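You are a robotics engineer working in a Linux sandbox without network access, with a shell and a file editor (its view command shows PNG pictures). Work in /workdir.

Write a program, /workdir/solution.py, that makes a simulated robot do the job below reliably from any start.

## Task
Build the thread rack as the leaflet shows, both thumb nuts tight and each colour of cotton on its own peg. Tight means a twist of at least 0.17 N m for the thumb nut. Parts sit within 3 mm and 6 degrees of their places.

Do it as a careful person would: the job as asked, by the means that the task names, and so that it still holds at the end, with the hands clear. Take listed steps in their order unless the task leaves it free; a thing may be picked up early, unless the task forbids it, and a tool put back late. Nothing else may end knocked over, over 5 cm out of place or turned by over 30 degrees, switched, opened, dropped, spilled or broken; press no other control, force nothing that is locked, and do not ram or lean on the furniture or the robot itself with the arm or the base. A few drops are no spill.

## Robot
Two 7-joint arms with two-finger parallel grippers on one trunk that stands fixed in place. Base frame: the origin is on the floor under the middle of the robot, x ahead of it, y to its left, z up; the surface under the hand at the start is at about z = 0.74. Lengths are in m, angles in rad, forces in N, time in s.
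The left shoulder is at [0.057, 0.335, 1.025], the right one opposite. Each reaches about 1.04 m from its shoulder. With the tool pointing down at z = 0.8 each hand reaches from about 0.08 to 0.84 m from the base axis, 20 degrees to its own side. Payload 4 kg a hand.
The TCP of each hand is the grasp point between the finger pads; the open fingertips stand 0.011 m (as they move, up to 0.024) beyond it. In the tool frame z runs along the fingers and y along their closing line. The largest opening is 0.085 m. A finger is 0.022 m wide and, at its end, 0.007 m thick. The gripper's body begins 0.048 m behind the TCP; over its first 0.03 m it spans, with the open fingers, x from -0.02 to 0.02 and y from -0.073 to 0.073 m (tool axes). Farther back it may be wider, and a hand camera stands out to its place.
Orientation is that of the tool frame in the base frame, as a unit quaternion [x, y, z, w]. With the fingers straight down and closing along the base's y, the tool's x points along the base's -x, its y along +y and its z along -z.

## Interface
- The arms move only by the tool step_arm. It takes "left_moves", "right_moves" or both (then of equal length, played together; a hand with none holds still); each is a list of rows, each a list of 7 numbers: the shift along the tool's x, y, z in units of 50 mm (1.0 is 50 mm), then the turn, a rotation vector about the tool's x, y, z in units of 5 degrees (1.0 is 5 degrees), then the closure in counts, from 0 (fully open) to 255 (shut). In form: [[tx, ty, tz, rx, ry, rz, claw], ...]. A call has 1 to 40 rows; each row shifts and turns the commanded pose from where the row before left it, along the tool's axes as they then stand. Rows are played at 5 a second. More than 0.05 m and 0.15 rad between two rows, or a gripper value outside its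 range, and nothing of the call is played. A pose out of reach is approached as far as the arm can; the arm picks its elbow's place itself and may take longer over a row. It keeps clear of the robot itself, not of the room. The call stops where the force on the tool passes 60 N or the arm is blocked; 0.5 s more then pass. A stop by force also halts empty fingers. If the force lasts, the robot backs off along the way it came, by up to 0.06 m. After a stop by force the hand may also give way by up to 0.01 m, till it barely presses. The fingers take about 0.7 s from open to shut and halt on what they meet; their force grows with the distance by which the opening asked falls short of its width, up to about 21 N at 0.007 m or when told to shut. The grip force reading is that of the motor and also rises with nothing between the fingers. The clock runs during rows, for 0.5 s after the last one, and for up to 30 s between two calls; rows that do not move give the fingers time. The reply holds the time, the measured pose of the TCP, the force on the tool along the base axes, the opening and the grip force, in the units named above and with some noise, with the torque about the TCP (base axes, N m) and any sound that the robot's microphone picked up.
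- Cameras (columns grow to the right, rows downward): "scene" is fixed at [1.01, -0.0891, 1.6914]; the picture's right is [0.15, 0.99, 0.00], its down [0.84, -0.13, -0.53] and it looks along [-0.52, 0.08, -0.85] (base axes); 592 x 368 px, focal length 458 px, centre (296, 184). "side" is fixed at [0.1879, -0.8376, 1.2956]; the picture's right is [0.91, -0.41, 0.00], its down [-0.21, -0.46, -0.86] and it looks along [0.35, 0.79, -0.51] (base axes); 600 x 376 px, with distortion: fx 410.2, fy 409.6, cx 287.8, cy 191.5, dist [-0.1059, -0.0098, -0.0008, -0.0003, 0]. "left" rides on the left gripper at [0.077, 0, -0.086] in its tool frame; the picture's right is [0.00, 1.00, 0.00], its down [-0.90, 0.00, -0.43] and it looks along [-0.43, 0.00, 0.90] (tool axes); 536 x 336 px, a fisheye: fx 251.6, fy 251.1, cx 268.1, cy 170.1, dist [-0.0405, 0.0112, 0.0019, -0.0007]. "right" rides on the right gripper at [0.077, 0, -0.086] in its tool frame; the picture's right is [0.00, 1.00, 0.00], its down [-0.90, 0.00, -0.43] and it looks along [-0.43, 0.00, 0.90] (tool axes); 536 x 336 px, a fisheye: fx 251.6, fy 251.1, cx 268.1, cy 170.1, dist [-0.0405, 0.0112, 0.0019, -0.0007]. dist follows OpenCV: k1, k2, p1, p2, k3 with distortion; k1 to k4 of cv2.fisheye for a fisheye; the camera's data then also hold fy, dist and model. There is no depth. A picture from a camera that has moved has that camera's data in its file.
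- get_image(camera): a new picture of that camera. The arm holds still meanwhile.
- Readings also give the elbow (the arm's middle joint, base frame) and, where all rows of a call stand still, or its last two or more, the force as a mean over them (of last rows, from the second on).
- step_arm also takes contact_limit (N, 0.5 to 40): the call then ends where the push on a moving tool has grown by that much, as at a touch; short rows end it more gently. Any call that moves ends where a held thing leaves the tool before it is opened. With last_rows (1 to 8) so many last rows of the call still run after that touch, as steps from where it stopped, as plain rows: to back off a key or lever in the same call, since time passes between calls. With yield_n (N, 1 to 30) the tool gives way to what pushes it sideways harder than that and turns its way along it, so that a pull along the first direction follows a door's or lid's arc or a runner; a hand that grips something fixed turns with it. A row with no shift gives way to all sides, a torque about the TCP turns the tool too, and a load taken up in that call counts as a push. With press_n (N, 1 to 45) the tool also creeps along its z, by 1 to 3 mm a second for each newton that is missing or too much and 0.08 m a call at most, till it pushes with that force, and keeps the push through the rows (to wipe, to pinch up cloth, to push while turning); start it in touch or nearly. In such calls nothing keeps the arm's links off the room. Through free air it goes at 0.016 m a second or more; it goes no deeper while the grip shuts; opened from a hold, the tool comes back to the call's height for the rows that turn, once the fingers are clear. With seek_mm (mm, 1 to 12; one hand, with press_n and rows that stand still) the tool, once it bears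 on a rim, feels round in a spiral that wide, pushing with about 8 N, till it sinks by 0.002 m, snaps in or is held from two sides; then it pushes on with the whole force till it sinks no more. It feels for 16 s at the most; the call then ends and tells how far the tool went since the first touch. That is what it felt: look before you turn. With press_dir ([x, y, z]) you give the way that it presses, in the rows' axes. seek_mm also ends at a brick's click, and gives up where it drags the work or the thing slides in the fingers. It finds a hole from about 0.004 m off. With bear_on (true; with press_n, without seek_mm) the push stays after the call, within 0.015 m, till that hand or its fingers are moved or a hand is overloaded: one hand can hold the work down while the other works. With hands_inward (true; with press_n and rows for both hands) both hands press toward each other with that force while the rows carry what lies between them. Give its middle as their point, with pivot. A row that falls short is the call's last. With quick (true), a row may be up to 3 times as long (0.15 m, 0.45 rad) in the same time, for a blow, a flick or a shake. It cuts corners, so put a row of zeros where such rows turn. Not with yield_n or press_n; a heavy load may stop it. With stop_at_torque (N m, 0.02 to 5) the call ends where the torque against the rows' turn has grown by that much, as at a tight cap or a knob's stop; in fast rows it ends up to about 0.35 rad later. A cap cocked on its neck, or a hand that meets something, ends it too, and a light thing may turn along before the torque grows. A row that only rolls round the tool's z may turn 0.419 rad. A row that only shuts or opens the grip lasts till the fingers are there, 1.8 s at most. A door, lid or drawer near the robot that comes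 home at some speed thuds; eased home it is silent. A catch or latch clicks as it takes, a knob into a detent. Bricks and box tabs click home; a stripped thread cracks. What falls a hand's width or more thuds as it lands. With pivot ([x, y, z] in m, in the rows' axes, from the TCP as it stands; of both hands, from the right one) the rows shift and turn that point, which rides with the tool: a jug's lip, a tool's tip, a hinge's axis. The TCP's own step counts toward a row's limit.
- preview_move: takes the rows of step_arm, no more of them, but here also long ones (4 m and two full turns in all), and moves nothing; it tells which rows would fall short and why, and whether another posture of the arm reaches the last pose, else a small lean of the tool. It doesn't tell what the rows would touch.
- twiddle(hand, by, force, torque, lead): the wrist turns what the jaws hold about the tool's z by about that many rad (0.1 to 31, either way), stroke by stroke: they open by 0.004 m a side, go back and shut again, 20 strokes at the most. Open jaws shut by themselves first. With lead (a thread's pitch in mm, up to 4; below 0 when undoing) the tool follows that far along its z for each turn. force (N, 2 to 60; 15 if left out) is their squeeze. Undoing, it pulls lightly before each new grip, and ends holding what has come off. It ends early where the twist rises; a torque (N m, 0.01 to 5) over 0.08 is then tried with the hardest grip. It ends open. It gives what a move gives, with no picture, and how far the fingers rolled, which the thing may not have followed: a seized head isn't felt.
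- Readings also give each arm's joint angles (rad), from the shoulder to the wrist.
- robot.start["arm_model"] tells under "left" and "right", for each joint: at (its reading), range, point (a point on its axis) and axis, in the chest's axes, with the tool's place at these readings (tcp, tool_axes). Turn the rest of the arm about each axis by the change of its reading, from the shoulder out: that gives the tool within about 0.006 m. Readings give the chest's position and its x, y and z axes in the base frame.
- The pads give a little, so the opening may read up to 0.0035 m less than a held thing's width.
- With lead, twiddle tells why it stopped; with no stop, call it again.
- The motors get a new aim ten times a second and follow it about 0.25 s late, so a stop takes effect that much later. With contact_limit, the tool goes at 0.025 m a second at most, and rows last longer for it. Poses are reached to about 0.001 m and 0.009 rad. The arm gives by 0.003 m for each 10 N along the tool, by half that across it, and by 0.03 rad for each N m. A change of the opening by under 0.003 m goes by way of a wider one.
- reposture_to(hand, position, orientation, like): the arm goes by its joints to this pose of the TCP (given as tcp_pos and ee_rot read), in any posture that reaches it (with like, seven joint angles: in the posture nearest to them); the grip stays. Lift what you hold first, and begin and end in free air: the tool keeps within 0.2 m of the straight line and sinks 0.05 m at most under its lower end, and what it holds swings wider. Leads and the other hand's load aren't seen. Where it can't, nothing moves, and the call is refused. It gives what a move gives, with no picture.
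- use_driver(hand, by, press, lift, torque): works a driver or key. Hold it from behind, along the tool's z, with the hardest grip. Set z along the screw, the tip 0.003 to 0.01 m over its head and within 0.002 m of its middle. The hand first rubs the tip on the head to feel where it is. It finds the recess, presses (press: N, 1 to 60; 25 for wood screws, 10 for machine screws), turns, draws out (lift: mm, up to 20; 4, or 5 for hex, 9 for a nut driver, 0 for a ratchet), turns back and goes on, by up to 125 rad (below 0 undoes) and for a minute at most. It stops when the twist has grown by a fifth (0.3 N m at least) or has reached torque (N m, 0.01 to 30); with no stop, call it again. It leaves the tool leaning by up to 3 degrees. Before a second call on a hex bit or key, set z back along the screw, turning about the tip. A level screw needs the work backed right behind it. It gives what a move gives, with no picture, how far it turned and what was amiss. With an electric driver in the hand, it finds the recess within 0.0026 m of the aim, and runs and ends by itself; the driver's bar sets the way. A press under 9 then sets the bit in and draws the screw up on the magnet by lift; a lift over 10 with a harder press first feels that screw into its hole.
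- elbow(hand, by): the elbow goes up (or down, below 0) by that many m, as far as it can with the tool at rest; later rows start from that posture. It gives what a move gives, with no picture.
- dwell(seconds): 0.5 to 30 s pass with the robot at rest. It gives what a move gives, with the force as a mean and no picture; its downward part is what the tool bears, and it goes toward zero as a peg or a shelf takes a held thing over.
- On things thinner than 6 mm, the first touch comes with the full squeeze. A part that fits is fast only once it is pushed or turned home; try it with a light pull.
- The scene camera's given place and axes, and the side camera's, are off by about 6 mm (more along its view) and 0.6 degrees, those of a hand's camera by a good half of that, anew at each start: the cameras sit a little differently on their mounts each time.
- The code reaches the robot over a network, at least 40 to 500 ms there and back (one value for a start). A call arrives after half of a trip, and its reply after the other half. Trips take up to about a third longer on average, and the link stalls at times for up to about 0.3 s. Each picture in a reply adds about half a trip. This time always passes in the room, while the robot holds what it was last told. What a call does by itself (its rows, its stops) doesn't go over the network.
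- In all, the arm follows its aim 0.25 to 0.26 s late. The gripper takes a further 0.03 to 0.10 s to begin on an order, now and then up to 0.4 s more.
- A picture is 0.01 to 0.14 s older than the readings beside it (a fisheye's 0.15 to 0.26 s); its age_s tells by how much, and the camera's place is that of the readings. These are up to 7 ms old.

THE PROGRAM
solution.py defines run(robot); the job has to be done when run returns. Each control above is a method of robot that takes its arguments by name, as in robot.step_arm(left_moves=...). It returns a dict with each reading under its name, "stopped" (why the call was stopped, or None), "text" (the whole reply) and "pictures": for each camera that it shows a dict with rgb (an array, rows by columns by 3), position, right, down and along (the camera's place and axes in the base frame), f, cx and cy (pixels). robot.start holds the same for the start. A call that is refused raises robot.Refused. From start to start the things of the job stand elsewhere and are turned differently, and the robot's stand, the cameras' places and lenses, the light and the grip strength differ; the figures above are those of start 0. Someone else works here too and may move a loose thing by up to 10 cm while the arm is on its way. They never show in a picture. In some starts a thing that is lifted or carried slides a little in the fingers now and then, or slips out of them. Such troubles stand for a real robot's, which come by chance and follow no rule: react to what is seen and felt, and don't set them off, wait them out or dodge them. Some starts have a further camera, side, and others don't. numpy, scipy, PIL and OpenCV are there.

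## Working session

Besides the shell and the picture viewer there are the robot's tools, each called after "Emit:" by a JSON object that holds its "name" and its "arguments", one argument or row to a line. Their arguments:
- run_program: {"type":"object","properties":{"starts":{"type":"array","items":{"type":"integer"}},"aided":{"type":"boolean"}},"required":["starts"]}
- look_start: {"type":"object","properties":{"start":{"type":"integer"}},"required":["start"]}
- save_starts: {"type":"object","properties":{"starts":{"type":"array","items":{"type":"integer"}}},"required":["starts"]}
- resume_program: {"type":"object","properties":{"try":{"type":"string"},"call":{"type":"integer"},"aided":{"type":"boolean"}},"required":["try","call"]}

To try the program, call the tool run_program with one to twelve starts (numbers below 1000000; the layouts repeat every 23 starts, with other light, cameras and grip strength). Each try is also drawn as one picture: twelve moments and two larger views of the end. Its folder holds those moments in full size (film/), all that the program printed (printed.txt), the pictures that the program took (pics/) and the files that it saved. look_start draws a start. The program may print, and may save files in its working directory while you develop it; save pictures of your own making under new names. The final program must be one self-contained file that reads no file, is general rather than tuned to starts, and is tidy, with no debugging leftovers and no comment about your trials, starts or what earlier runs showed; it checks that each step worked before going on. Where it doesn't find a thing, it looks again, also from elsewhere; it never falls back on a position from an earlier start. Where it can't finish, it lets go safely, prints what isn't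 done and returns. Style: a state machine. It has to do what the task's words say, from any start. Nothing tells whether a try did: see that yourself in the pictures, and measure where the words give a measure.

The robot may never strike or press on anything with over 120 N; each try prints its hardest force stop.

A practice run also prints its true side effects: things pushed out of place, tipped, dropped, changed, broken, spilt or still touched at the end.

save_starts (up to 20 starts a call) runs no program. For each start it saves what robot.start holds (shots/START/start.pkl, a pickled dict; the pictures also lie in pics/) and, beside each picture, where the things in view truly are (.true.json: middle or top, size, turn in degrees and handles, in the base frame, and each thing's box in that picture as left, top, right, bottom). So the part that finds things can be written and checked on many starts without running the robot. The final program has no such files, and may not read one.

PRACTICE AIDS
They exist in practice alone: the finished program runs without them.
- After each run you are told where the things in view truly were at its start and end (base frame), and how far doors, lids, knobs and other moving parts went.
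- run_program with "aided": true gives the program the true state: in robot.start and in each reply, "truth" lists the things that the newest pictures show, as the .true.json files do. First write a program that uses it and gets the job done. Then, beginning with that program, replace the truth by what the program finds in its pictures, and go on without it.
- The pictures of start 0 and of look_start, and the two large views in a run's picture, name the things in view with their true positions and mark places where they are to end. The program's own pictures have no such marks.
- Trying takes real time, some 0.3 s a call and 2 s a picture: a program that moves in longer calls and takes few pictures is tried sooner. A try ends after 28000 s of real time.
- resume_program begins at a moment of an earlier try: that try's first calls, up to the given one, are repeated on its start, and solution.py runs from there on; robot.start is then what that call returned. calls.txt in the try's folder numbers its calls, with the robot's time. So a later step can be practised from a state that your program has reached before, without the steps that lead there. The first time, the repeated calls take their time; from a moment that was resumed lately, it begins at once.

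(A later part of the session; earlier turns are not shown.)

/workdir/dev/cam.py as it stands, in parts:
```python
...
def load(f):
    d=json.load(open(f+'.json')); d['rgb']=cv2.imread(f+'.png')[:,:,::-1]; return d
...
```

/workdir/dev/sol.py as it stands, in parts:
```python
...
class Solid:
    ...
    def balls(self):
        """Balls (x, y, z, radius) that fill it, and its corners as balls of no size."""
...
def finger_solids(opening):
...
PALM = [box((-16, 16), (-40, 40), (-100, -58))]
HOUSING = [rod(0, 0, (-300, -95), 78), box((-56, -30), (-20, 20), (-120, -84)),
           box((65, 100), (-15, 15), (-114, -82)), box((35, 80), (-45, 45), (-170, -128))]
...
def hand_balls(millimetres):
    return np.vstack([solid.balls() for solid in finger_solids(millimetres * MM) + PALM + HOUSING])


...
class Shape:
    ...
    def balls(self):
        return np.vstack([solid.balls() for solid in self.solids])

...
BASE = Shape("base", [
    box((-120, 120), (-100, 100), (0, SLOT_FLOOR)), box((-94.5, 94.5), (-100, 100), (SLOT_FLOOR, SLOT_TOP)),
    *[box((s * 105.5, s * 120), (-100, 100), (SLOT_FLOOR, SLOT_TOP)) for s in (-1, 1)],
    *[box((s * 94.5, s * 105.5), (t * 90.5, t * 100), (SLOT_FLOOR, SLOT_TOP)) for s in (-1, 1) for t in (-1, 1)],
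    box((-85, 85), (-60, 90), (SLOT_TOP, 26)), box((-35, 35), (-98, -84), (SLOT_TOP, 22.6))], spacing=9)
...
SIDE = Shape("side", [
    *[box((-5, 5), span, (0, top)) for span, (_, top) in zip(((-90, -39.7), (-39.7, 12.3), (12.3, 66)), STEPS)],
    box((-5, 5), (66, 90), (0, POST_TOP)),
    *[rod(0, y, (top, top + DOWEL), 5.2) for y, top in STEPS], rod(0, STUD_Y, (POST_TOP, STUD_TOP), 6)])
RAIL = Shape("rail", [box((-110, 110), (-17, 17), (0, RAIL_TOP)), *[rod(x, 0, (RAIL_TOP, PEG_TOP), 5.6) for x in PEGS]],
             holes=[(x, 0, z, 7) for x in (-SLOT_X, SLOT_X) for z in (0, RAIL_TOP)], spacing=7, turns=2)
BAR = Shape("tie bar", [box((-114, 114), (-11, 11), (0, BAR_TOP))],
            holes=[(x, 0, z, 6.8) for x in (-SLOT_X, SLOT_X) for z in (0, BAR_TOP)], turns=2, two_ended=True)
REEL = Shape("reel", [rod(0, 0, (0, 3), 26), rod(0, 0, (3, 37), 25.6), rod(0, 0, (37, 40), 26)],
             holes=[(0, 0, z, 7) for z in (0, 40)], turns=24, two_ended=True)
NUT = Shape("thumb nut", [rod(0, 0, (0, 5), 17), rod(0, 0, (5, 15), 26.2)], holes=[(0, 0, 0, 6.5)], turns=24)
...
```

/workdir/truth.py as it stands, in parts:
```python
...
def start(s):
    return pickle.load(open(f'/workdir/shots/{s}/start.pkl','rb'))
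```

```bash
cd /workdir && cat src/30_vision.py src/32_search.py
```

```text
# ---------------------------------------------------------------- pictures

MOUNT = frame_zx((0.077, 0, -0.086), (-0.43, 0, 0.9028), Y)


class Camera:
    """A hand camera; its mount is corrected as the pictures allow."""

    def __init__(self):
        self.mount = MOUNT


class View:
    """One picture of a hand camera."""

    def __init__(self, picture, camera, opening, load=()):
        left, _, right = np.linalg.svd(np.array([picture["right"], picture["down"], picture["along"]]).T)
        self.tool = frame(picture["position"], left @ right) @ inverse(MOUNT)
        self.camera, self.rgb = camera, np.ascontiguousarray(picture["rgb"], np.uint8)
        self.focal = np.array([picture["f"], picture.get("fy", picture["f"])])
        self.centre = np.array([picture["cx"], picture["cy"]])
        self.lens = [*picture["dist"][::-1], 1.0]
        self.fingers = Solids(finger_solids(opening) + PALM)
        self.load = Solids(list(load))
        self.free = self.free_pixels()

    @property
    def pose(self):
        return self.tool @ self.camera.mount

    def project(self, points):
        pose = self.pose
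        local = (points - pose[:3, 3]) @ pose[:3, :3]
        radius = np.hypot(local[..., 0], local[..., 1]) + 1e-12
        angle = np.minimum(np.arctan2(radius, local[..., 2]), 1.5)
        scale = angle * np.polyval(self.lens, angle ** 2) / radius
        return local[..., :2] * scale[..., None] * self.focal + self.centre

    def free_pixels(self, stride=4):
        """The pixels inside the lens's circle that the hand and its load leave free."""
        height, width = self.rgb.shape[:2]
        pixels = np.stack(np.meshgrid(np.arange(0, width, stride), np.arange(0, height, stride)), -1) + stride / 2
        plane = ((pixels - self.centre) / self.focal).reshape(-1, 2)
        bent = np.linalg.norm(plane, axis=1)
        angles = np.linspace(0, 1.5, 60)
        angle = np.interp(bent, angles * np.polyval(self.lens, angles ** 2), angles)
        far = apply(self.camera.mount, np.c_[unit(plane) * np.sin(angle)[:, None], np.cos(angle)])
        eye = self.camera.mount[:3, 3]
        free = (bent * self.focal[0] < width / 2 - 8) & ~self.fingers.hide(eye, far, 4 * MM)
        free &= ~self.load.hide(eye, far, 2 * MM)
        return cv2.resize(free.reshape(pixels.shape[:2]).astype(np.uint8), (width, height),
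                          interpolation=cv2.INTER_NEAREST)

    def sample(self, pixels, image=None):
        image = self.rgb if image is None else image
        return cv2.remap(image, pixels.astype(np.float32), None, cv2.INTER_LINEAR)

    def frames(self, pixels, margin=5):
        """Whether the pixels lie inside the picture and the lens's circle."""
        height, width = self.rgb.shape[:2]
        return ((np.linalg.norm(pixels - self.centre, axis=-1) < width / 2 - 4 - margin)
                & (pixels[..., 1] > margin) & (pixels[..., 1] < height - 1 - margin))

    def shows(self, points, hiders=None):
        eye = self.pose[:3, 3]
        local, own_eye = apply(inverse(self.tool), points), self.camera.mount[:3, 3]
        shown = self.frames(self.project(points)) & ~self.fingers.hide(own_eye, local, 1 * MM)
        shown &= ~self.load.hide(own_eye, local, 1.5 * MM)
        return shown if hiders is None else shown & ~hiders.hide(eye, points)


# ---------------------------------------------------------------- fitting a model to edges

PEAKS = 4


class Trace:
    """The edges that one picture shows near the outline of one thing."""

    def __init__(self, view, thing, hiders, reach):
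        self.view, self.thing = view, thing
        pose = view.pose
        eye = pose[:3, 3]
        points, directions = thing.shape.outline(apply(inverse(thing.pose), eye))
        points, directions = apply(thing.pose, points), directions @ thing.pose[:3, :3].T
        sideways = np.cross(unit(points - eye), directions)
        keep = view.shows(points, hiders) & (np.linalg.norm(sideways, axis=1) > 0.3)
        points, directions, sideways = points[keep], directions[keep], unit(sideways[keep])
        self.points, self.count = points, len(points)
        if not self.count:
            return
        self.pixels = view.project(points)
        tangent = unit(view.project(points + 1e-5 * directions) - self.pixels)
        self.normal = tangent[:, ::-1] * [-1, 1]
        rate = np.sum((view.project(points + 1e-5 * sideways) - self.pixels) * self.normal, axis=1) / 1e-5
        pull = rate[:, None] * sideways
        self.by_thing = np.c_[pull, np.cross(points - thing.centre, pull)]
        self.by_camera = -np.c_[pull @ pose[:3, :3], np.cross(points - eye, pull) @ pose[:3, :3]]
        self.find_peaks(tangent, reach)

    def find_peaks(self, tangent, reach):
        """The strongest steps of colour across each point of the outline, to a part of a pixel."""
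        offsets = np.arange(-reach - 2, reach + 2.1, 0.5)
        line = self.pixels[:, None] + offsets[:, None] * self.normal[:, None]
        lanes = [self.view.sample(line + lane * tangent[:, None]).astype(np.float32) for lane in (-1, 0, 1)]
        profile = sum(lanes) / 3
        step = np.linalg.norm(ndimage.gaussian_filter1d(profile, 1.3, axis=1, order=1), axis=2) * 2
        slant = np.linalg.norm(ndimage.gaussian_filter1d(lanes[2] - lanes[0], 1.3, axis=1), axis=2) / 2
        level = ndimage.uniform_filter1d(profile.mean(axis=2), 7, axis=1) + 25
        before, here, after = step[:, 2:-4], step[:, 3:-3], step[:, 4:-2]
        contrast = np.maximum(here - slant[:, 3:-3], 0) / level[:, 3:-3] * ((here > before) & (here >= after))
        exact = offsets[3:-3] + 0.25 * (before - after) / np.minimum(before - 2 * here + after, -1e-6)
        best = np.argsort(-contrast, axis=1)[:, :PEAKS]
        contrast = np.take_along_axis(contrast, best, axis=1)
        self.offsets = np.clip(np.take_along_axis(exact, best, axis=1), -reach - 2, reach + 2)
        self.strength = contrast ** 2 / (contrast ** 2 + 0.05 ** 2)

    def support(self, blur=0.8):
        return np.max(self.strength * np.exp(-0.5 * (self.offsets / blur) ** 2), axis=1)


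def traces_of(thing, views, others, reach):
    hiders = Solids([solid for other in others if other is not thing
                     and np.linalg.norm(other.centre - thing.centre) < other.shape.size + thing.shape.size + 0.15
                     for solid in other.solids])
    traces = [Trace(view, thing, hiders, reach) for view in views]
    return [trace for trace in traces if trace.count >= 5]


def nudge(thing, change):
    """Moves a thing by a small shift and a small turn about its middle."""
    centre = thing.centre
    thing.pose = frame(centre + change[:3]) @ turn(change[3:]) @ frame(-centre) @ thing.pose


def descend(slopes, offsets, strength, prior, blurs, start=None):
    """The change that draws the outline on to the edges, with the edges weighed ever more sharply."""
    change = np.zeros(slopes.shape[1]) if start is None else start
    for blur in blurs:
        miss = offsets - (slopes @ change)[:, None]
        belief = strength * np.exp(-0.5 * (miss / blur) ** 2)
        belief /= belief.sum(axis=1, keepdims=True) + 0.15
        weight = belief.sum(axis=1) / max(blur, 1.0) ** 2
        target = np.sum(belief * offsets, axis=1) / max(blur, 1.0) ** 2
        change = np.linalg.solve(slopes.T @ (slopes * weight[:, None]) + prior, slopes.T @ target)
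    return change


FREE = np.diag(1 / np.array([0.01, 0.01, 0.01, 0.3, 0.3, 0.3]) ** 2)
LEVEL = np.diag(1 / np.array([0.01, 0.01, 1e-6, 1e-5, 1e-5, 0.3]) ** 2)


def fit(thing, views, others=(), prior=FREE, reaches=(6, 3, 2)):
    """Fits the thing's pose to the pictures and scores how well they bear it out."""
    for reach in reaches:
        traces = traces_of(thing, views, others, reach)
        if not traces:
            thing.score = 0.0
            return thing
        slopes, offsets, strength = (np.vstack([getattr(trace, key) for trace in traces])
                                     for key in ("by_thing", "offsets", "strength"))
        change = descend(slopes, offsets, strength, prior, np.geomspace(reach / 2, max(reach / 5, 0.55), 10))
        nudge(thing, change)
    miss = offsets - (slopes @ change)[:, None]
    thing.score = float(np.max(strength * np.exp(-0.5 * (miss / 0.8) ** 2), axis=1).sum() / (len(miss) + 10))
    return thing


def adjust(things, views, others=(), reaches=(3, 2, 2)):
    """Fits the things' poses and the cameras' mounts together."""
    cameras = list({id(view.camera): view.camera for view in views}.values())
    size = 6 * (len(things) + len(cameras))
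    prior = np.kron(np.eye(size // 6), FREE)
    for reach in reaches:
        traces = [trace for thing in things for trace in traces_of(thing, views, others, reach)]
        slopes = np.zeros((sum(trace.count for trace in traces), size))
        row = 0
        for trace in traces:
            own, lens = things.index(trace.thing), len(things) + cameras.index(trace.view.camera)
            slopes[row:row + trace.count, 6 * own:6 * own + 6] = trace.by_thing
            slopes[row:row + trace.count, 6 * lens:6 * lens + 6] = trace.by_camera
            row += trace.count
        offsets, strength = (np.vstack([getattr(trace, key) for trace in traces]) for key in ("offsets", "strength"))
        change = descend(slopes, offsets, strength, prior, np.geomspace(reach / 2, max(reach / 5, 0.55), 10))
        change = change.reshape(-1, 6)
        for thing, part in zip(things, change):
            nudge(thing, part)
        for camera, part in zip(cameras, change[len(things):]):
            camera.mount = camera.mount @ frame(part[:3]) @ turn(part[3:])


# ---------------------------------------------------------------- searching

LOGARITHM = np.log(np.arange(256) + 25).astype(np.float32)
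LAYER, BINS = 4 * MM, 8


class Sweep:
    """The edges of many pictures laid on level planes: they add up only at their true height."""

    def __init__(self, views, low, high, pitch=2 * MM):
        self.views, self.pitch, self.low = views, pitch, np.array(low[:2], float)
        self.cells = 8 * np.ceil((np.array(high[:2]) - self.low) / pitch / 8).astype(int)
        self.layers = {}

    def laid(self, view, height):
        """The part of the plane that a view covers: its window, its edges and their weight."""
        eye = view.pose[:3, 3]
        above = eye[2] - height
        first = np.clip(np.floor((eye[:2] - 2 * above - self.low) / self.pitch / 8), 0, self.cells // 8).astype(int)
        last = np.clip(np.ceil((eye[:2] + 2 * above - self.low) / self.pitch / 8), 0, self.cells // 8).astype(int)
        if above < 0.05 or np.any(last <= first):
            return None
        xs, ys = (self.low[k] + (8 * np.arange(first[k] - 1, last[k] + 1) + 3.5) * self.pitch for k in (0, 1))
        points = np.stack([*np.meshgrid(xs, ys, indexing="ij"), np.full((len(xs), len(ys)), height)], axis=-1)
        distance = np.linalg.norm(points - eye, axis=-1)
        coarse = np.dstack([view.project(points), above ** 2 / (distance ** 2 + 0.15 ** 2) ** 2 / 6])
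        fine = cv2.resize(coarse.astype(np.float32), None, fx=8, fy=8, interpolation=cv2.INTER_LINEAR)[8:-8, 8:-8]
        pixels = np.ascontiguousarray(fine[..., :2])
        weight = cv2.erode(view.sample(pixels, view.free), np.ones((3, 3), np.uint8)) * fine[..., 2]
        image = cv2.GaussianBlur(cv2.LUT(view.sample(pixels), LOGARITHM), (3, 3), 0.6)
        dx, dy = cv2.Scharr(image, -1, 0, 1, scale=1 / 32), cv2.Scharr(image, -1, 1, 0, scale=1 / 32)
        ones = np.ones((1, 3), np.float32)
        cosine, sine = cv2.transform(dx * dx - dy * dy, ones), cv2.transform(2 * dx * dy, ones)
        scale = weight / (cv2.magnitude(cosine, sine) + 0.07 ** 2)
        return np.s_[8 * first[0]:8 * last[0], 8 * first[1]:8 * last[1]], cosine * scale, sine * scale, weight

    def layer(self, index):
        """For each direction across an edge, how clearly the plane shows one (-7 to 7)."""
        if index not in self.layers:
            sums = np.zeros((3, *self.cells), np.float32)
            for view in self.views:
                window, *maps = self.laid(view, TABLE + index * LAYER) or (None,)
                for total, part in zip(sums, maps):
                    total[window] += part
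            cosine, sine = 7 * sums[:2] / (sums[2] + 0.1)
            self.layers[index] = np.array([np.rint(np.cos(angle) * cosine + np.sin(angle) * sine)
                                           for angle in 2 * np.pi * np.arange(BINS) / BINS], np.int8)
        return self.layers[index]

    def match(self, points, directions):
        """The mean evidence for these edges, for each shift of them that keeps their middle in the area."""
        cells = np.rint(points[:, :2] / self.pitch).astype(int).tolist()
        layers = np.rint((points[:, 2] - TABLE) / LAYER).astype(int).tolist()
        bins = (np.rint(np.arctan2(directions[:, 0], -directions[:, 1]) / np.pi * BINS).astype(int) % BINS).tolist()
        total, (rows, columns) = np.zeros(self.cells, np.int16), self.cells
        for first in range(0, len(cells), 18):
            part = np.zeros(self.cells, np.int8)
            for (x, y), layer, direction in itertools.islice(zip(cells, layers, bins), first, first + 18):
                if abs(x) < rows and abs(y) < columns:
                    part[max(-x, 0):rows - max(x, 0), max(-y, 0):columns - max(y, 0)] += \
                        self.layer(layer)[direction, max(x, 0):rows + min(x, 0), max(y, 0):columns + min(y, 0)]
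            total += part
        return total

    def propose(self, shape, rest, count):
        """The best poses of a shape that lies in this way, whatever its place and heading."""
        rest = shifted(rest, -apply(rest, shape.middle) * [1, 1, 0])
        points, directions = shape.outline(apply(inverse(rest), [1e-3, 2e-3, 50]))
        points, directions = apply(rest, points), directions @ rest[:3, :3].T
        usable = np.flatnonzero((np.abs(directions[:, 2]) < 0.9) & (points[:, 2] < TABLE + 0.165)
                                & (points[:, 2] > min(TABLE + 5 * MM, points[:, 2].max() - MM)))
        chosen = usable[spread_out(points[usable] * [1, 1, 0], 72, 2 * MM)]
        points, directions = points[chosen], directions[chosen]
        circle = 2 * np.pi / (shape.turns if abs(rest[2, 2]) > 0.999 else 1)
        steps = 1 if circle < 1 else int(np.ceil(circle * shape.size / self.pitch / 1.8))
        best, yaws = np.full(self.cells, -1, np.int16), np.zeros(self.cells, np.float32)
        for yaw in np.arange(steps) * circle / steps:
            axes = turn(yaw * Z)[:3, :3]
            total = self.match(points @ axes.T, directions @ axes.T)
            np.putmask(yaws, total > best, yaw)
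            np.maximum(best, total, out=best)
        smooth = cv2.GaussianBlur(best.astype(np.float32), (3, 3), 0.4)
        peaks = np.argwhere((smooth == cv2.dilate(smooth, np.ones((7, 7), np.uint8))) & (best > 0))
        peaks = peaks[np.argsort(-best[tuple(peaks.T)])[:count]]
        return [Thing(shape, level_frame([*(self.low + peak * self.pitch), 0], yaws[tuple(peak)]) @ rest,
                      best[tuple(peak)] / (7 * len(points))) for peak in peaks]


def spread_out(points, count, spacing):
    """Indices of up to so many points that lie well apart."""
    chosen, distance = [], np.full(len(points), np.inf)
    while len(chosen) < count and distance.max() > spacing:
        chosen.append(np.argmax(distance))
        distance = np.minimum(distance, np.linalg.norm(points - points[chosen[-1]], axis=1))
    return np.array(chosen)
```

```bash
cd /workdir && cat src/40_arm.py dev/common_t.py dev/vt.py dev/logs.py truth.py
```

```text
# ---------------------------------------------------------------- arms

FULL_OPENING = 0.085
ROW_SHIFT, ROW_TURN = 0.045, 0.14


def claw_for(opening):
    return float(np.clip(255 * (1 - opening / (FULL_OPENING + 0.001)), 0, 255))


class Arm:
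    """One arm: its readings, its kinematics and its plain moves."""

    def __init__(self, rig, name):
        self.rig, self.name = rig, name
        self.model = rig.robot.start["arm_model"][name]
        self.chest = np.array(rig.reply["chest position"], float)
        points = np.array(self.model["point"])
        self.shoulder = self.chest + [points[0][0], points[0][1], points[1][2]]
        self.upper = np.linalg.norm(points[3] - points[1])
        self.fore = np.linalg.norm(points[5] - points[3])
        self.tool = np.linalg.norm(np.array(self.model["tcp"]) - points[5])
        self.roll_sign = np.sign(np.dot(self.model["axis"][6], self.model["tool_axes"][2]))
        self.offset, self.skew = np.zeros(3), np.eye(3)
        self.claw = 0.0
        self.aim = self.pose

    def reading(self, key):
        return np.array(self.rig.reply[f"{self.name}_{key}"], float)

    @property
    def pose(self):
        """The tool's pose: its reading, less the error that the last picture's data showed."""
        axes = Rotation.from_quat(self.reading("ee_rot")).as_matrix()
        return frame(self.reading("tcp_pos") + self.offset, self.skew @ axes)

    @property
    def opening(self):
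        return float(self.reading("opening"))

    @property
    def force(self):
        steady = f"{self.name}_mean force" in self.rig.reply
        return self.reading("mean force" if steady else "force")

    def adopt(self, pose):
        """Takes the tool's pose from a picture, which gives it more exactly than the reading."""
        before = self.pose
        self.offset = pose[:3, 3] - self.reading("tcp_pos")
        self.skew = pose[:3, :3] @ Rotation.from_quat(self.reading("ee_rot")).as_matrix().T
        self.aim = self.aim @ inverse(before) @ pose

    # kinematics

    def posture(self, poses):
        """For poses (n, 4, 4), with the elbow up: spare reach, wrist bend, last joint, elbow, wrist."""
        tool_x, tool_z = poses[:, :3, 0], poses[:, :3, 2]
        wrist = poses[:, :3, 3] - self.tool * tool_z
        length = np.linalg.norm(wrist - self.shoulder, axis=1)
        out = unit(wrist - self.shoulder)
        hinge = unit(np.cross(Z, out))
        used = np.minimum(length, self.upper + self.fore - 1e-6)
        along = (self.upper ** 2 - self.fore ** 2 + used ** 2) / (2 * used)
        rise = np.sqrt(np.maximum(self.upper ** 2 - along ** 2, 0))
        elbow = self.shoulder + along[:, None] * out + rise[:, None] * np.cross(out, hinge)
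        forearm = unit(wrist - elbow)
        bend = np.arccos(np.clip(np.sum(forearm * tool_z, axis=1), -1, 1))
        pin = unit(np.cross(forearm, tool_z))
        pin *= np.where(np.sum(pin * hinge, axis=1) < -0.5, -1, 1)[:, None]
        zero = np.cross(tool_z, pin)
        roll = np.arctan2(np.sum(np.cross(zero, tool_x) * tool_z, axis=1), np.sum(zero * tool_x, axis=1))
        spare = np.minimum(self.upper + self.fore - length, length - 0.27)
        return spare, bend, roll, elbow, wrist

    def forward(self, joints):
        pose = np.eye(4)
        for angle, at, point, axis in zip(joints, self.model["at"], self.model["point"], self.model["axis"]):
            pose = pose @ frame(point) @ turn(unit(axis) * (angle - at)) @ frame(-np.array(point))
        return frame(self.chest) @ pose @ frame(self.model["tcp"], np.array(self.model["tool_axes"]).T)

    def elbow_up_joints(self, pose):
        _, bend, roll, _, wrist = self.posture(pose[None])
        out = wrist[0] - self.shoulder
        swing = np.arctan2(out[1], out[0]) * np.sign(self.model["axis"][0][2])

        def miss(joints):
            error = inverse(pose) @ self.forward(joints)
            return np.r_[error[:3, 3], 0.3 * rotation_vector(error), joints[2]]

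        return least_squares(miss, [swing, 0.5, 0, 1.3, 0, bend[0], self.roll_sign * roll[0]]).x

    def roll_zero(self, position, tool_z):
        """The tool's axes where the last joint would stand about in the middle of its range."""
        out = position - self.tool * tool_z - self.shoulder
        return frame_zx(position, tool_z, np.cross(tool_z, np.cross(Z, out)))

    def roll_of(self, pose):
        return yaw_of(inverse(self.roll_zero(pose[:3, 3], pose[:3, 2])) @ pose)

    def sweep(self, start, goal, shares):
        """Poses on the straight way to the goal, rolling the way round that the last joint allows."""
        first, last = self.roll_of(start), self.roll_of(goal)
        joint = self.roll_sign * self.reading("joint angles")[6]
        if abs(first) > 2.0 and gap(start, self.pose)[1] < 0.5:
            first = joint + wrapped(first - joint)
        poses = []
        for share in shares:
            position = start[:3, 3] + share * (goal[:3, 3] - start[:3, 3])
            tool_z = unit(start[:3, 2] + share * (goal[:3, 2] - start[:3, 2]))
            poses.append(self.roll_zero(position, tool_z) @ turn((first + share * (last - first)) * Z))
        return poses

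    # moves

    def rows(self, poses, step):
        rows, at = [], self.aim
        for pose in poses:
            distance, angle = gap(at, pose)
            count = int(max(1, np.ceil(distance / step), np.ceil(angle / ROW_TURN)))
            start = at
            for index in range(count):
                following = between(start, pose, (index + 1) / count)
                change = inverse(at) @ following
                rows.append([*(change[:3, 3] / 0.05).tolist(),
                             *(np.degrees(rotation_vector(change)) / 5).tolist(), self.claw])
                at = following
        return rows

    def still(self, count):
        return [[0.0] * 6 + [self.claw] for _ in range(count)]

    def play(self, rows, **options):
        """Plays rows; returns why the arm was stopped, or None."""
        for first in range(0, len(rows), 40):
            reply = self.rig.call("step_arm", **{f"{self.name}_moves": rows[first:first + 40]}, **options)
            if reply["stopped"]:
                return reply["stopped"]
        return None

    def follow(self, poses, step=ROW_SHIFT, rest=1, **options):
        """Moves through the poses; returns why the arm was stopped, or None."""
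        stopped = self.play(self.rows(poses, step) + self.still(rest), **options)
        distance, angle = gap(self.pose, poses[-1])
        if stopped or options.get("press_n") or distance > 6 * MM or angle > 0.04:
            self.aim = self.pose
        else:
            self.aim = between(poses[-1], self.pose, 0.25)
        return stopped

    def is_at(self, pose, distance=6 * MM, angle=0.04):
        return bool(np.all(np.array(gap(self.pose, pose)) < [distance, angle]))

    def set_opening(self, opening):
        self.claw = claw_for(opening)
        self.play(self.still(1))

    def shut(self):
        self.claw = 255.0
        self.play(self.still(1))

    def special(self, control, **arguments):
        """A control that leaves the tool at a pose of its own choosing."""
        reply = self.rig.call(control, hand=self.name, **arguments)
        self.aim = self.pose
        return reply

    def reposture(self, pose):
        """Goes by the joints to the pose, with the elbow up."""
        self.special("reposture_to", position=(pose[:3, 3] - self.offset).tolist(),
                     orientation=Rotation.from_matrix(pose[:3, :3]).as_quat().tolist(),
                     like=self.elbow_up_joints(pose).tolist())


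class Rig:
    """The robot with its newest readings."""

    def __init__(self, robot):
        self.robot, self.reply = robot, robot.start
        self.arms = [Arm(self, name) for name in ("left", "right")]

    def call(self, control, **arguments):
        try:
            self.reply = getattr(self.robot, control)(**arguments)
        except self.robot.Refused as refusal:
            raise Trouble(f"{control} was refused: {refusal}") from None
        return self.reply

np.set_printoptions(precision=4,suppress=True,linewidth=200)
def say(a,tag):
    r=a.rig.reply
    print(tag,'t',r['time_s'],'p',a.pose[:3,3],'F',a.force,'T',a.reading('torque'),'op',a.opening,'gf',r[a.name+'_grip_force'],'|',[l[:400 if "stopped in row" not in l else 70] for l in r["text"].split("\n") if not re.match(r"(left|right|time|chest)[_ ]",l)])
def go(a,goal,tag=None,**kw):
    d,_=gap(a.aim,goal); n=int(max(d/0.045,abs(a.roll_of(goal)-a.roll_of(a.aim))/0.12,1))+1
    s=a.follow(a.sweep(a.aim,goal,np.arange(1,n+1)/n),**kw)
    if tag or not a.is_at(goal): say(a,(tag or '')+' miss %.4f %.3f'%gap(a.pose,goal))
    return s
def tool(p,z,x): return frame_zx(p,z,x)
def tr(rig,name,k=0):
    T=sorted([t for t in rig.reply['truth'] if t['name']==name],key=lambda t:t['centre'][0]); return T[k]
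CAM=frame([.077,0,-.086],np.array([[0,1,0],[-.9028,0,-.43],[-.43,0,.9028]]).T)
def pic(a):
    r=a.rig.robot.get_image(camera=a.name); c=r['pictures'][a.name]
    u,_,v=np.linalg.svd(np.array([c['right'],c['down'],c['along']]).T)
    a.adopt(frame(c['position'],u@v)@inverse(CAM)); return c
import sys,glob,json,time; sys.path.insert(0,'/workdir/dev'); sys.path.insert(0,'/workdir')
from sol import *
import sol
from cam import load
from truth import things as true_things
np.set_printoptions(precision=4,suppress=True,linewidth=200)
def from_truth(t):
    n=t['name']; sh=BASE if 'base' in n else SIDE if 'side' in n else BAR if 'bar' in n else REEL
    p=level_frame([*t['centre'][:2],t['foot_top_z'][0]],np.radians(t['yaw']))
    return Thing(sh,p,colour=n.split()[0] if sh is REEL else '')
def desc(t): return '%-12s c %s yaw %7.2f tilt %6.2f low %.4f score %.2f'%(t,t.centre,np.degrees(yaw_of(t.pose)),np.degrees(tilt_of(t.pose)),apply(t.pose,t.shape.corners)[:,2].min(),t.score)
def draw(view,things,s=3,others=None,crop=None,gain=1.3,mask=False):
    im=np.clip(view.rgb[...,::-1]*float(gain),0,255).astype(np.uint8)
    if mask: im[view.free==0]=im[view.free==0]//2+np.uint8([60,0,0])
    im=cv2.resize(im,None,fx=s,fy=s,interpolation=cv2.INTER_CUBIC)
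    for t in things:
        for tr in traces_of(t,[view],things if others is None else others,2):
            for p,q in zip((tr.pixels+0.5)*s-0.5,tr.support()):
                cv2.circle(im,(int(p[0]*16),int(p[1]*16)),int(16*max(1,s/3)),(0,255,0) if q>0.4 else (0,0,255),-1,cv2.LINE_AA,4)
    if crop is not None:
        c,r=crop; uv=(view.project(np.array(c))+0.5)*s; r=int(r*s); im=cv2.getRectSubPix(im,(2*r,2*r),tuple(float(x) for x in uv))
    return im
def grid(ims,cols,out='/workdir/v/a.png'):
    ims=list(ims)
    while len(ims)%cols: ims.append(np.zeros_like(ims[0]))
    cv2.imwrite(out,np.vstack([np.hstack(ims[i:i+cols]) for i in range(0,len(ims),cols)]))
def edge_report(pairs,others,minn=8):
    from collections import defaultdict
    D=defaultdict(list)
    for t,views in pairs:
      for tr in traces_of(t,views,others,4):
        loc=apply(inverse(t.pose),tr.points)/MM; pull=tr.by_thing[:,:3]@t.pose[:3,:3]*MM
        k=np.argmax(tr.strength*np.exp(-.5*(tr.offsets/2.5)**2),1); i=np.arange(len(k)); off=tr.offsets[i,k]; st=tr.strength[i,k]
        E=t.shape.edges
        for p,g,o,s in zip(loc,pull,off,st):
            j=np.argmin(np.linalg.norm(E[:,:3]/MM-p,axis=1))
            if s<0.4 or np.linalg.norm(E[j,:3]/MM-p)>0.01: continue
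            ax=np.argmax(np.abs(E[j,3:6]))
            if abs(E[j,3+ax])<0.9999: continue
            D[tuple('*' if a==ax else round(float(p[a]),1) for a in range(3))].append((*g,o))
    for key in sorted(D,key=str):
        A=np.array(D[key])
        if len(A)<minn: continue
        w=np.ones(len(A))
        for it in range(8):
            x=np.linalg.solve((A[:,:3].T*w)@A[:,:3]+np.eye(3)*0.3,(A[:,:3].T*w)@A[:,3]); r=A[:,3]-A[:,:3]@x; w=1/(1+(r/0.5)**2)
        print(key,len(A),x.round(2),round(float(np.median(abs(r))),2))
import pickle,glob
def log(run):
    p=glob.glob(f'/workdir/runs/{run}*/log.pkl')[0]; out=[]
    with open(p,'rb') as f:
        while True:
            try: out.append(pickle.load(f))
            except EOFError: return out
import json, glob, pickle, numpy as np
def things(s):
    out={}
    for f in glob.glob(f'/workdir/shots/{s}/pics/*.true.json'):
        for t in json.load(open(f))['things']:
            out[(t['name'],tuple(t['centre']))]=t
    return list(out.values())
def start(s):
    return pickle.load(open(f'/workdir/shots/{s}/start.pkl','rb'))
```

```bash
cd /workdir && cat dev/logwrap.py dev/q6.py dev/t4.py dev/cam.py; ls runs runs/011*; ls shots/0 shots/0/pics; nproc; free -m
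```

```text
_run = run
def run(robot):
    import pickle, time
    if 'arm_model' not in robot.start:
        print('no arm model'); robot.start['arm_model'] = pickle.load(open('/workdir/shots/0/start.pkl','rb'))['arm_model']
    class Spy:
        Refused = robot.Refused
        start = robot.start
        def __getattr__(self, name):
            def call(**kw):
                t = time.time()
                try:
                    r = getattr(robot, name)(**kw)
                except robot.Refused as e:
                    pickle.dump((name, kw, {'refused': str(e)}, 0), f); f.flush()
                    raise
                pickle.dump((name, kw, r, time.time() - t), f); f.flush()
                return r
            return call
    with open('log.pkl', 'wb') as f:
        pickle.dump(('start', {}, robot.start, 0), f)
        _run(Spy())
from vt import *
import pickle
cams,V,T=pickle.load(open('s0.pkl','rb')); views=list(V.values())
sw=Sweep(views,(.28,-.6),(1.0,.5))
for sh in (BASE,BOARD,LEAFLET,SIDE,RAIL,BAR,REEL,NUT):
    for r in RESTS[sh]:
        t0=time.time(); P=sw.propose(sh,r,{REEL:12,RAIL:4}.get(sh,3)); 
        def near(p):
            d=[(np.linalg.norm(t.centre-p.centre),t) for t in T if t.shape.name==sh.name]
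            return min(x[0] for x in d)*1000 if d else -1
        print(sh.name,'%.0f %.3f %.1fs'%(np.degrees(tilt_of(r)),r[2,3],time.time()-t0),' '.join('%.2f(%d,%d:%.0f)'%(p.score,*(p.centre[:2]*1000),near(p)) for p in P))
print(len(sw.layers))
ims=[np.clip(np.abs(sw.layer(k)).max(0)*36.,0,255).astype(np.uint8) for k in (3,4,7,10)]
grid(ims,2)
def tpose(t): return level_frame([*t['centre'][:2],t['foot_top_z'][0]],np.radians(t['yaw']))
def sides(rig): print([(t['centre'],t['yaw'],t['tilt'],t['foot_top_z']) for t in rig.reply['truth'] if 'side' in t['name'] or 'base' in t['name']])
def exact(a,g,n=3):
    for i in range(n):
        a.follow([g],rest=2)
        if gap(a.pose,g)[0]<0.0005: break
def run(robot):
    rig=Rig(robot); L,R=rig.arms
    R.claw=255; pic(R); say(R,'resumed')
    c=R.pose[:3,3]-0.0135*Z
    R.set_opening(0.04); R.follow([shifted(R.aim,0.03*Z)])
    def at(phi,dz=0,p=0.8):
        z=np.sin(p)*heading(phi)-np.cos(p)*Z
        return tool(c+dz*Z-0.011*z+0.004*Z,z,Z)
    a0,a1=0.5,-1.0
    go(R,at(a0,0.03),'tilted'); exact(R,at(a0)); pic(R); say(R,'ready')
    for k in range(12):
        dz=-k*0.00024
        R.claw=claw_for(0.022 if k<6 else 0.0); R.play(R.still(3))
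        R.follow([at(a,dz) for a in np.linspace(a0,a1,13)[1:]],rest=0,stop_at_torque=0.15); say(R,'stroke'); sides(rig)
        R.claw=claw_for(0.036); R.play(R.still(2))
        R.follow([at(a,dz) for a in np.linspace(a1,a0,13)[1:]],rest=0)
        if k in (5,11): exact(R,at(a0)); pic(R)
    R.follow([shifted(R.aim,0.05*Z)])
    S=tpose(tr(rig,'stepped side',1))
    L.reposture(tool([0.45,0.25,1.05],-Z,Y))
    go(R,tool([0.45,-0.45,1.1],-Z,-Y))
    p=0.0
    g=S@tool([0,-0.072,0.036],[0,np.sin(p),-np.cos(p)],-Y)
    R.set_opening(0.035)
    go(R,shifted(g,0.2*Z),'over'); R.follow([shifted(g,0.03*Z)]); exact(R,g); sides(rig)
    R.shut(); say(R,'shut'); sides(rig)
    R.follow([shifted(g,0.03*Z)],step=0.005); say(R,'lift'); sides(rig)
    for i in range(3):
        R.play(R.still(10)); sides(rig)
    R.follow([shifted(g,0.1*Z)]); sides(rig); R.follow([shifted(g,0.03*Z)]); sides(rig); pic(R)
import numpy as np, json, cv2
def load(f):
    d=json.load(open(f+'.json')); d['rgb']=cv2.imread(f+'.png')[:,:,::-1]; return d
def ray(c,uv):
    uv=np.array(uv,float).reshape(-1,1,2)
    K=np.array([[c['f'],0,c['cx']],[0,c.get('fy',c['f']),c['cy']],[0,0,1]])
    if c.get('model')=='fisheye': n=cv2.fisheye.undistortPoints(uv,K,np.array(c['dist'],float))
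    else: n=cv2.undistortPoints(uv,K,np.array(c.get('dist',[0]*5),float))
    n=n.reshape(-1,2)
    d=n[:,:1]*np.array(c['right'])+n[:,1:]*np.array(c['down'])+np.array(c['along'])
    return d/np.linalg.norm(d,axis=1,keepdims=True)
def onz(c,uv,z):
    d=ray(c,uv);p=np.array(c['position']);return p+d*((z-p[2])/d[:,2:])
def tri(obs):
    A=np.zeros((3,3));b=np.zeros(3)
    for c,uv in obs:
        d=ray(c,uv)[0];M=np.eye(3)-np.outer(d,d);A+=M;b+=M@np.array(c['position'])
    return np.linalg.solve(A,b)
runs:
003_start1
004_start0
005_start0
006_start0
007_start0
007_start1
007_start3
008_start0
009_start0
010_start0
011_start0

runs/011_start0:
calls.txt
film
film.png
log.pkl
pics
printed.txt
solution.py
shots/0:
pics
start.pkl

shots/0/pics:
000_left.json
000_left.png
000_left.true.json
000_right.json
000_right.png
000_right.true.json
000_scene.json
000_scene.png
000_scene.true.json
000_side.json
000_side.png
000_side.true.json
2
               total        used        free      shared  buff/cache   available
Mem:            3984         272        3699          13         230        3712
Swap:              0           0           0
```

View /workdir/start0/pics/000_scene.png

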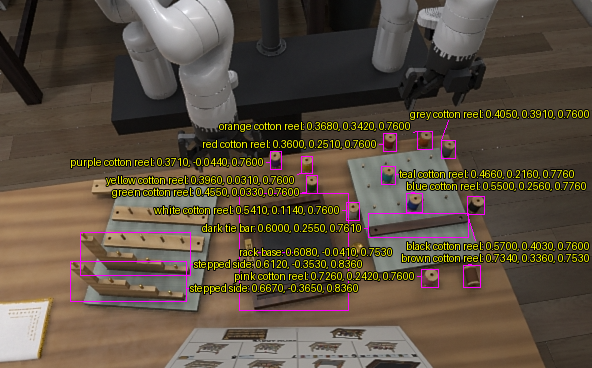

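```bash
cd /workdir && cat mont.py && python3 -c "
import cv2,numpy as np
ims=[]
for s in (1,2,3,4,5,7,8,9,13):
    im=cv2.imread(f'shots/{s}/pics/000_scene.png'); im=cv2.resize(im,(592,368)); im=np.clip(im*1.3,0,255).astype(np.uint8); cv2.putText(im,str(s),(5,20),0,0.7,(0,255,255),2); ims.append(im)
cv2.imwrite('v/a.png',np.vstack([np.hstack(ims[i:i+3]) for i in (0,3,6)]))
"
```

```text
import sys,cv2,glob,numpy as np
# mont.py out cols scale files...
out=sys.argv[1];cols=int(sys.argv[2]);s=float(sys.argv[3]);fs=sys.argv[4:]
ims=[]
for f in fs:
    im=cv2.imread(f); im=cv2.resize(im,(int(536*s),int(336*s)),interpolation=cv2.INTER_CUBIC if s>1 else cv2.INTER_AREA)
    cv2.putText(im,f.split('/')[-1][:-4],(3,14),0,0.5,(0,255,255),1); ims.append(im)
while len(ims)%cols: ims.append(np.zeros_like(ims[0]))
cv2.imwrite(out,np.vstack([np.hstack(ims[i:i+cols]) for i in range(0,len(ims),cols)]))
```

View /workdir/v/a.png

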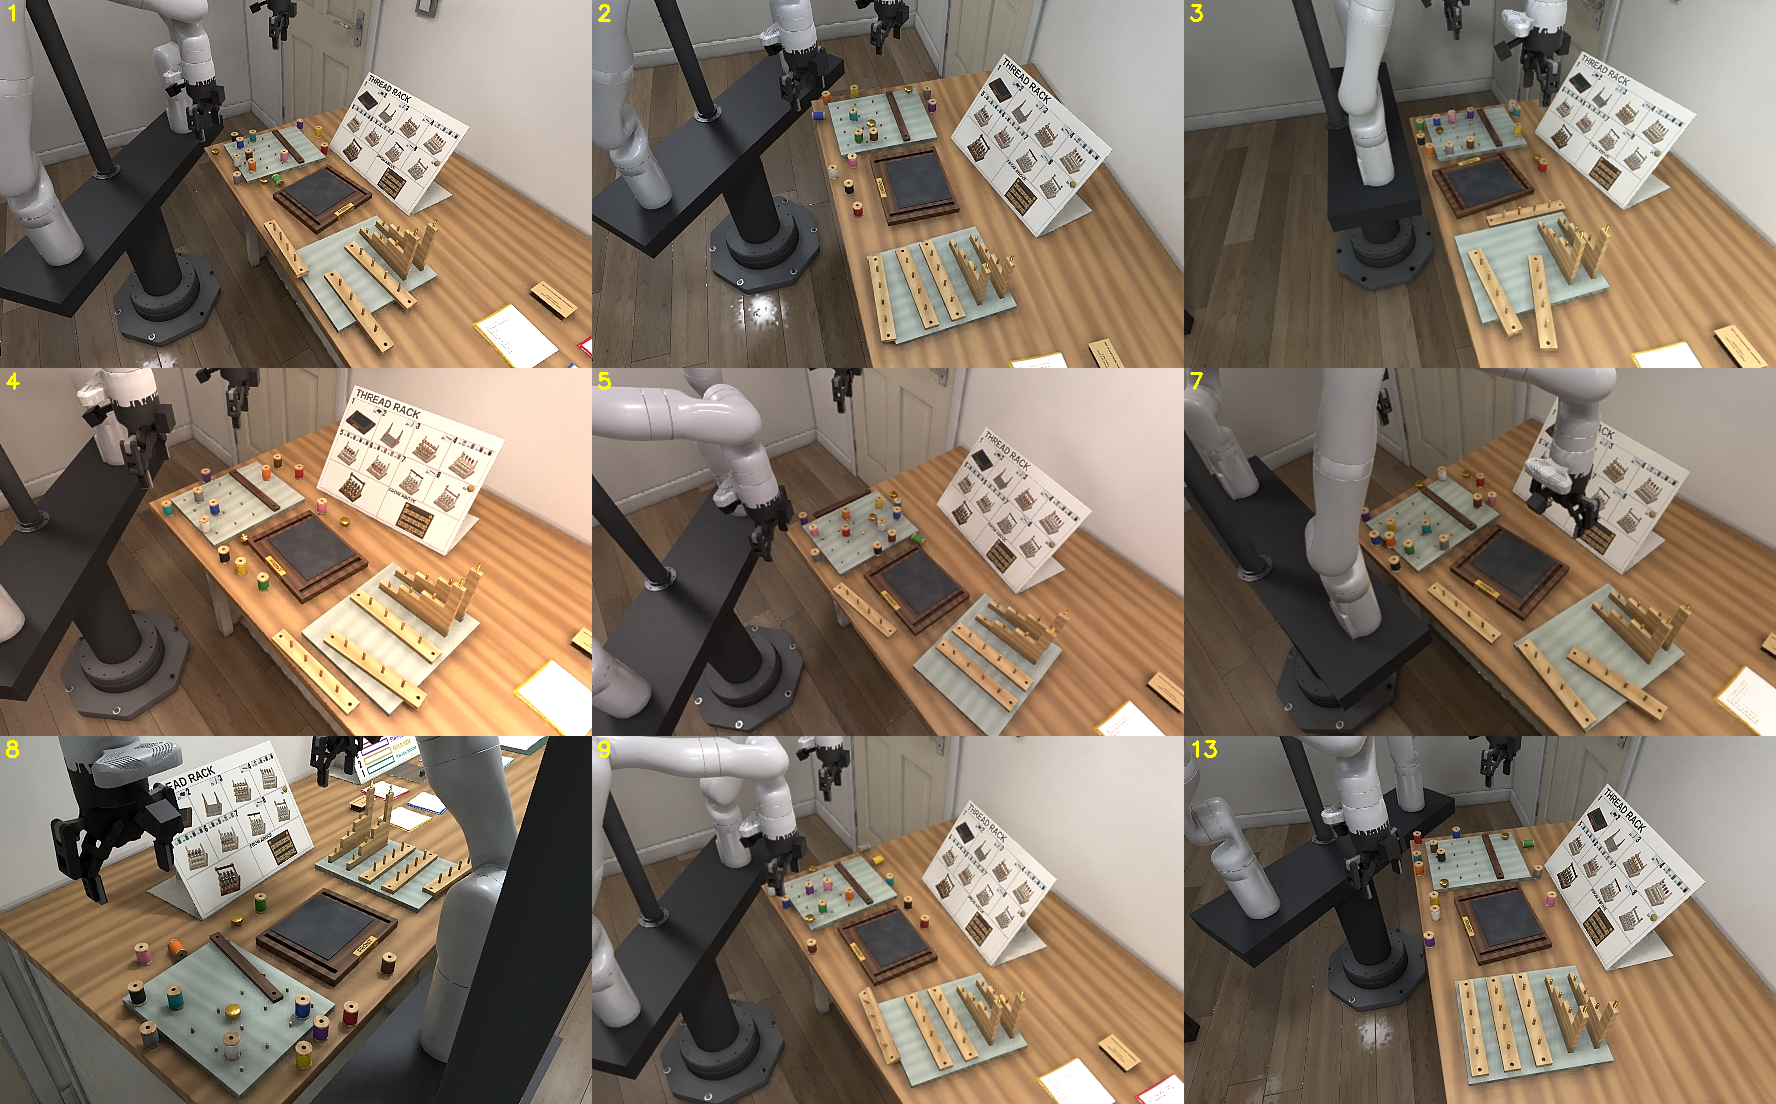

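```bash
cd /workdir/dev && python3 -c "
from vt import *
print(len(hand_balls(40)), [len(s.balls()) for s in finger_solids(.04)+PALM+HOUSING])
for s in (BASE,SIDE,RAIL,BAR,REEL,NUT): print(s.name,len(s.balls))
import pickle
for s in (0,1,3,9):
    st=pickle.load(open(f'../shots/{s}/start.pkl','rb')); print(s,{k:v for k,v in st.items() if k not in ('pictures','text','arm_model')})
print(st['arm_model']['left'])
"; sed -n 1,200p rect.py
```

```text
303 [32, 11, 17, 20, 32, 32, 11, 17, 20, 32, 14, 27, 12, 12, 14]
base 7439
side 248
rail 112
tie bar 92
reel 268
thumb nut 49
0 {'stopped': None, 'time_s': 0.0, 'left_tcp_pos': [0.4788, 0.2568, 1.0409], 'left_ee_rot': [0.0, 1.0, 0.0, 0.001], 'left_force': [0.3, 0.3, 0.1], 'left_torque': [-0.03, 0.01, 0.0], 'left_opening': 0.0849, 'left_grip_force': 0.0, 'left_joint angles': [-0.518, 0.487, -1.079, 1.506, 0.433, 1.405, 2.559], 'left_elbow': [0.2211, 0.4345, 1.3972], 'right_tcp_pos': [0.5226, -0.1491, 0.9936], 'right_ee_rot': [0.0, 1.0, 0.0, 0.0], 'right_force': [0.6, 0.1, 0.0], 'right_torque': [-0.03, -0.05, 0.0], 'right_opening': 0.0854, 'right_grip_force': 0.1, 'right_joint angles': [-0.03, 0.581, -0.689, 1.37, 0.368, 1.319, 2.471], 'right_elbow': [0.2882, -0.3423, 1.3791], 'chest position': [0.0001, -0.0, 1.025], 'chest axes': [[1.0, 0.0004, 0.0], [-0.0004, 1.0, 0.0], [0.0, 0.0, 1.0]]}
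1 {'stopped': None, 'time_s': 0.0, 'left_tcp_pos': [0.4456, 0.4039, 1.0939], 'left_ee_rot': [0.0, 1.0, 0.0, 0.0], 'left_force': [0.3, -1.0, -0.1], 'left_torque': [-0.01, -0.03, 0.03], 'left_opening': 0.0847, 'left_grip_force': 0.0, 'left_joint angles': [0.356, 0.211, 0.7, 1.508, -0.136, 1.471, -2.794], 'left_elbow': [0.149, 0.2999, 1.4339], 'right_tcp_pos': [0.3752, -0.0269, 0.9989], 'right_ee_rot': [0.0, 1.0, 0.0, 0.0], 'right_force': [0.1, 0.2, 0.7], 'right_torque': [0.04, 0.03, 0.01], 'right_opening': 0.0852, 'right_grip_force': 0.0, 'right_joint angles': [0.705, 0.351, -0.082, 1.583, 0.03, 1.208, 2.349], 'right_elbow': [0.1738, -0.2414, 1.4203], 'chest position': [-0.0, -0.0, 1.0248], 'chest axes': [[1.0, 0.0, 0.0], [0.0, 1.0, 0.0], [0.0, 0.0, 1.0]]}
3 {'stopped': None, 'time_s': 0.0, 'left_tcp_pos': [0.3756, -0.0205, 1.029], 'left_ee_rot': [0.0, 1.0, 0.0, 0.0], 'left_force': [-0.2, 1.2, 0.3], 'left_torque': [-0.01, 0.01, 0.02], 'left_opening': 0.0854, 'left_grip_force': 0.1, 'left_joint angles': [0.867, 0.405, 0.049, 1.4, -0.019, 1.337, 2.323], 'left_elbow': [0.1691, 0.2081, 1.4103], 'right_tcp_pos': [0.4292, -0.5702, 1.0952], 'right_ee_rot': [0.0, 1.0, 0.0, 0.0], 'right_force': [-1.2, -0.3, -0.5], 'right_torque': [-0.02, 0.03, -0.02], 'right_opening': 0.0853, 'right_grip_force': 0.0, 'right_joint angles': [-0.192, 0.323, 0.565, 1.349, -0.171, 1.517, -2.398], 'right_elbow': [0.1947, -0.3643, 1.4245], 'chest position': [-0.0, -0.0001, 1.0249], 'chest axes': [[1.0, 0.0004, 0.0], [-0.0004, 1.0, 0.0], [0.0, 0.0, 1.0]]}
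9 {'stopped': None, 'time_s': 0.0, 'left_tcp_pos': [0.4313, 0.3311, 1.0626], 'left_ee_rot': [-0.001, 1.0, 0.0, 0.001], 'left_force': [0.1, 0.0, 0.5], 'left_torque': [-0.02, -0.02, -0.01], 'left_opening': 0.0852, 'left_grip_force': 0.0, 'left_joint angles': [2.133, -0.733, 1.337, 1.665, 0.714, 1.655, 2.342], 'left_elbow': [0.2176, 0.5589, 1.3409], 'right_tcp_pos': [0.4539, -0.0728, 1.0523], 'right_ee_rot': [0.0, 1.0, 0.0, 0.0], 'right_force': [0.2, 0.0, 0.6], 'right_torque': [0.02, -0.01, -0.03], 'right_opening': 0.0851, 'right_grip_force': 0.1, 'right_joint angles': [0.375, 0.414, -0.312, 1.337, 0.126, 1.41, 2.457], 'right_elbow': [0.218, -0.2748, 1.4123], 'chest position': [-0.0001, 0.0, 1.0248], 'chest axes': [[1.0, 0.0, 0.0], [0.0, 1.0, 0.0], [0.0, 0.0, 1.0]]}
{'at': [2.13297, -0.73391, 1.33745, 1.66487, 0.71332, 1.6544, 2.34171], 'range': [[-3.05433, 3.05433], [-2.19911, 2.19911], [-3.05433, 3.05433], [0.03491, 2.53073], [-3.05433, 3.05433], [-2.04204, 2.04204], [-3.05433, 3.05433]], 'point': [[0.06, 0.33, -0.1284], [0.0645, 0.3271, 0.0], [0.145, 0.443, 0.1562], [0.2164, 0.5591, 0.3166], [0.3576, 0.4071, 0.3384], [0.4311, 0.3314, 0.3473], [0.4311, 0.3312, 0.1799]], 'axis': [[0.0, 0.0, -1.0], [0.8461, -0.533, 0.0], [0.357, 0.5667, 0.7426], [0.5807, 0.488, -0.6516], [0.6949, -0.7141, 0.0845], [0.7166, 0.6975, 0.0006], [0.0011, -0.0003, -1.0]], 'slides': [False, False, False, False, False, False, False], 'tcp': [0.4313, 0.3311, 0.0378], 'tool_axes': [[-1.0, -0.001, -0.0011], [-0.001, 1.0, -0.0003], [0.0011, -0.0003, -1.0]]}
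import sys; sys.path.insert(0,'/workdir/dev')
from calib_test import *
M={'left':np.array([-0.0005,0.0015,0.0031,0.0032,0.,0.0039,0.2388,-0.3953,0.0005]),'right':np.array([0.0028,-0.0034,0.0018,-0.0046,-0.0026,-0.0003,0.0588,0.0341,-0.0004])}
def rect(name,o,u,v,ur,vr,s=5,gain=1.5,run='006_start0'):
    c=load(f'runs/{run}/pics/'+name); m=M[name.split('_')[1]]
    a=np.arange(ur[0]*s,ur[1]*s)/s; b=np.arange(vr[1]*s,vr[0]*s,-1)/s
    A,B=np.meshgrid(a,b); P=np.array(o)+A[...,None]*np.array(u)/1000+B[...,None]*np.array(v)/1000
    uv=proj(c,P,m).astype(np.float32)
    im=cv2.remap(np.ascontiguousarray(c['rgb'][...,::-1]),uv[...,0],uv[...,1],cv2.INTER_CUBIC)
    im=np.clip(im*float(gain),0,255).astype(np.uint8)
    for x in range(-200,201,10):
        if ur[0]<=x<ur[1]:
            X=(x-ur[0])*s; cv2.putText(im,str(x),(X-10,12),0,0.33,(0,255,255),1)
            for y in range(-200,201,10):
                if vr[0]<y<=vr[1]:
                    Y=(vr[1]-y)*s; im[Y,max(X-2,0):X+3]=(255,255,0); im[max(Y-2,0):Y+3,X]=(255,255,0)
                    if x==ur[0]: cv2.putText(im,str(y),(2,Y+4),0,0.33,(0,255,255),1)
    return im
def dirs(deg):
    a=np.radians(deg); return np.array([np.cos(a),np.sin(a),0]),np.array([-np.sin(a),np.cos(a),0])
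if __name__=='__main__':
    x,y=dirs(167)
    o=np.array([0.612,-0.353,0.746])+0.005*x
    a=rect('052_right',o,y,[0,0,1],(-100,100),(0,190),s=4,gain=1.9); b=rect('050_right',o,y,[0,0,1],(-100,100),(0,190),s=4,gain=1.9)
    cv2.imwrite('v/a.png',np.hstack([a,b]))
    x,y=dirs(2)
    a=rect('062_right',[0.608,-0.041,0.766],x,y,(-130,130),(-110,110),s=4,gain=2.2)
    b=rect('065_right',[0.608,-0.041,0.766],x,y,(-130,-60),(-110,110),s=4,gain=2.2)
    c=rect('067_right',[0.608,-0.041,0.766],x,y,(60,130),(-110,110),s=4,gain=2.2)
    cv2.imwrite('v/b.png',np.hstack([a,b,c]))
```

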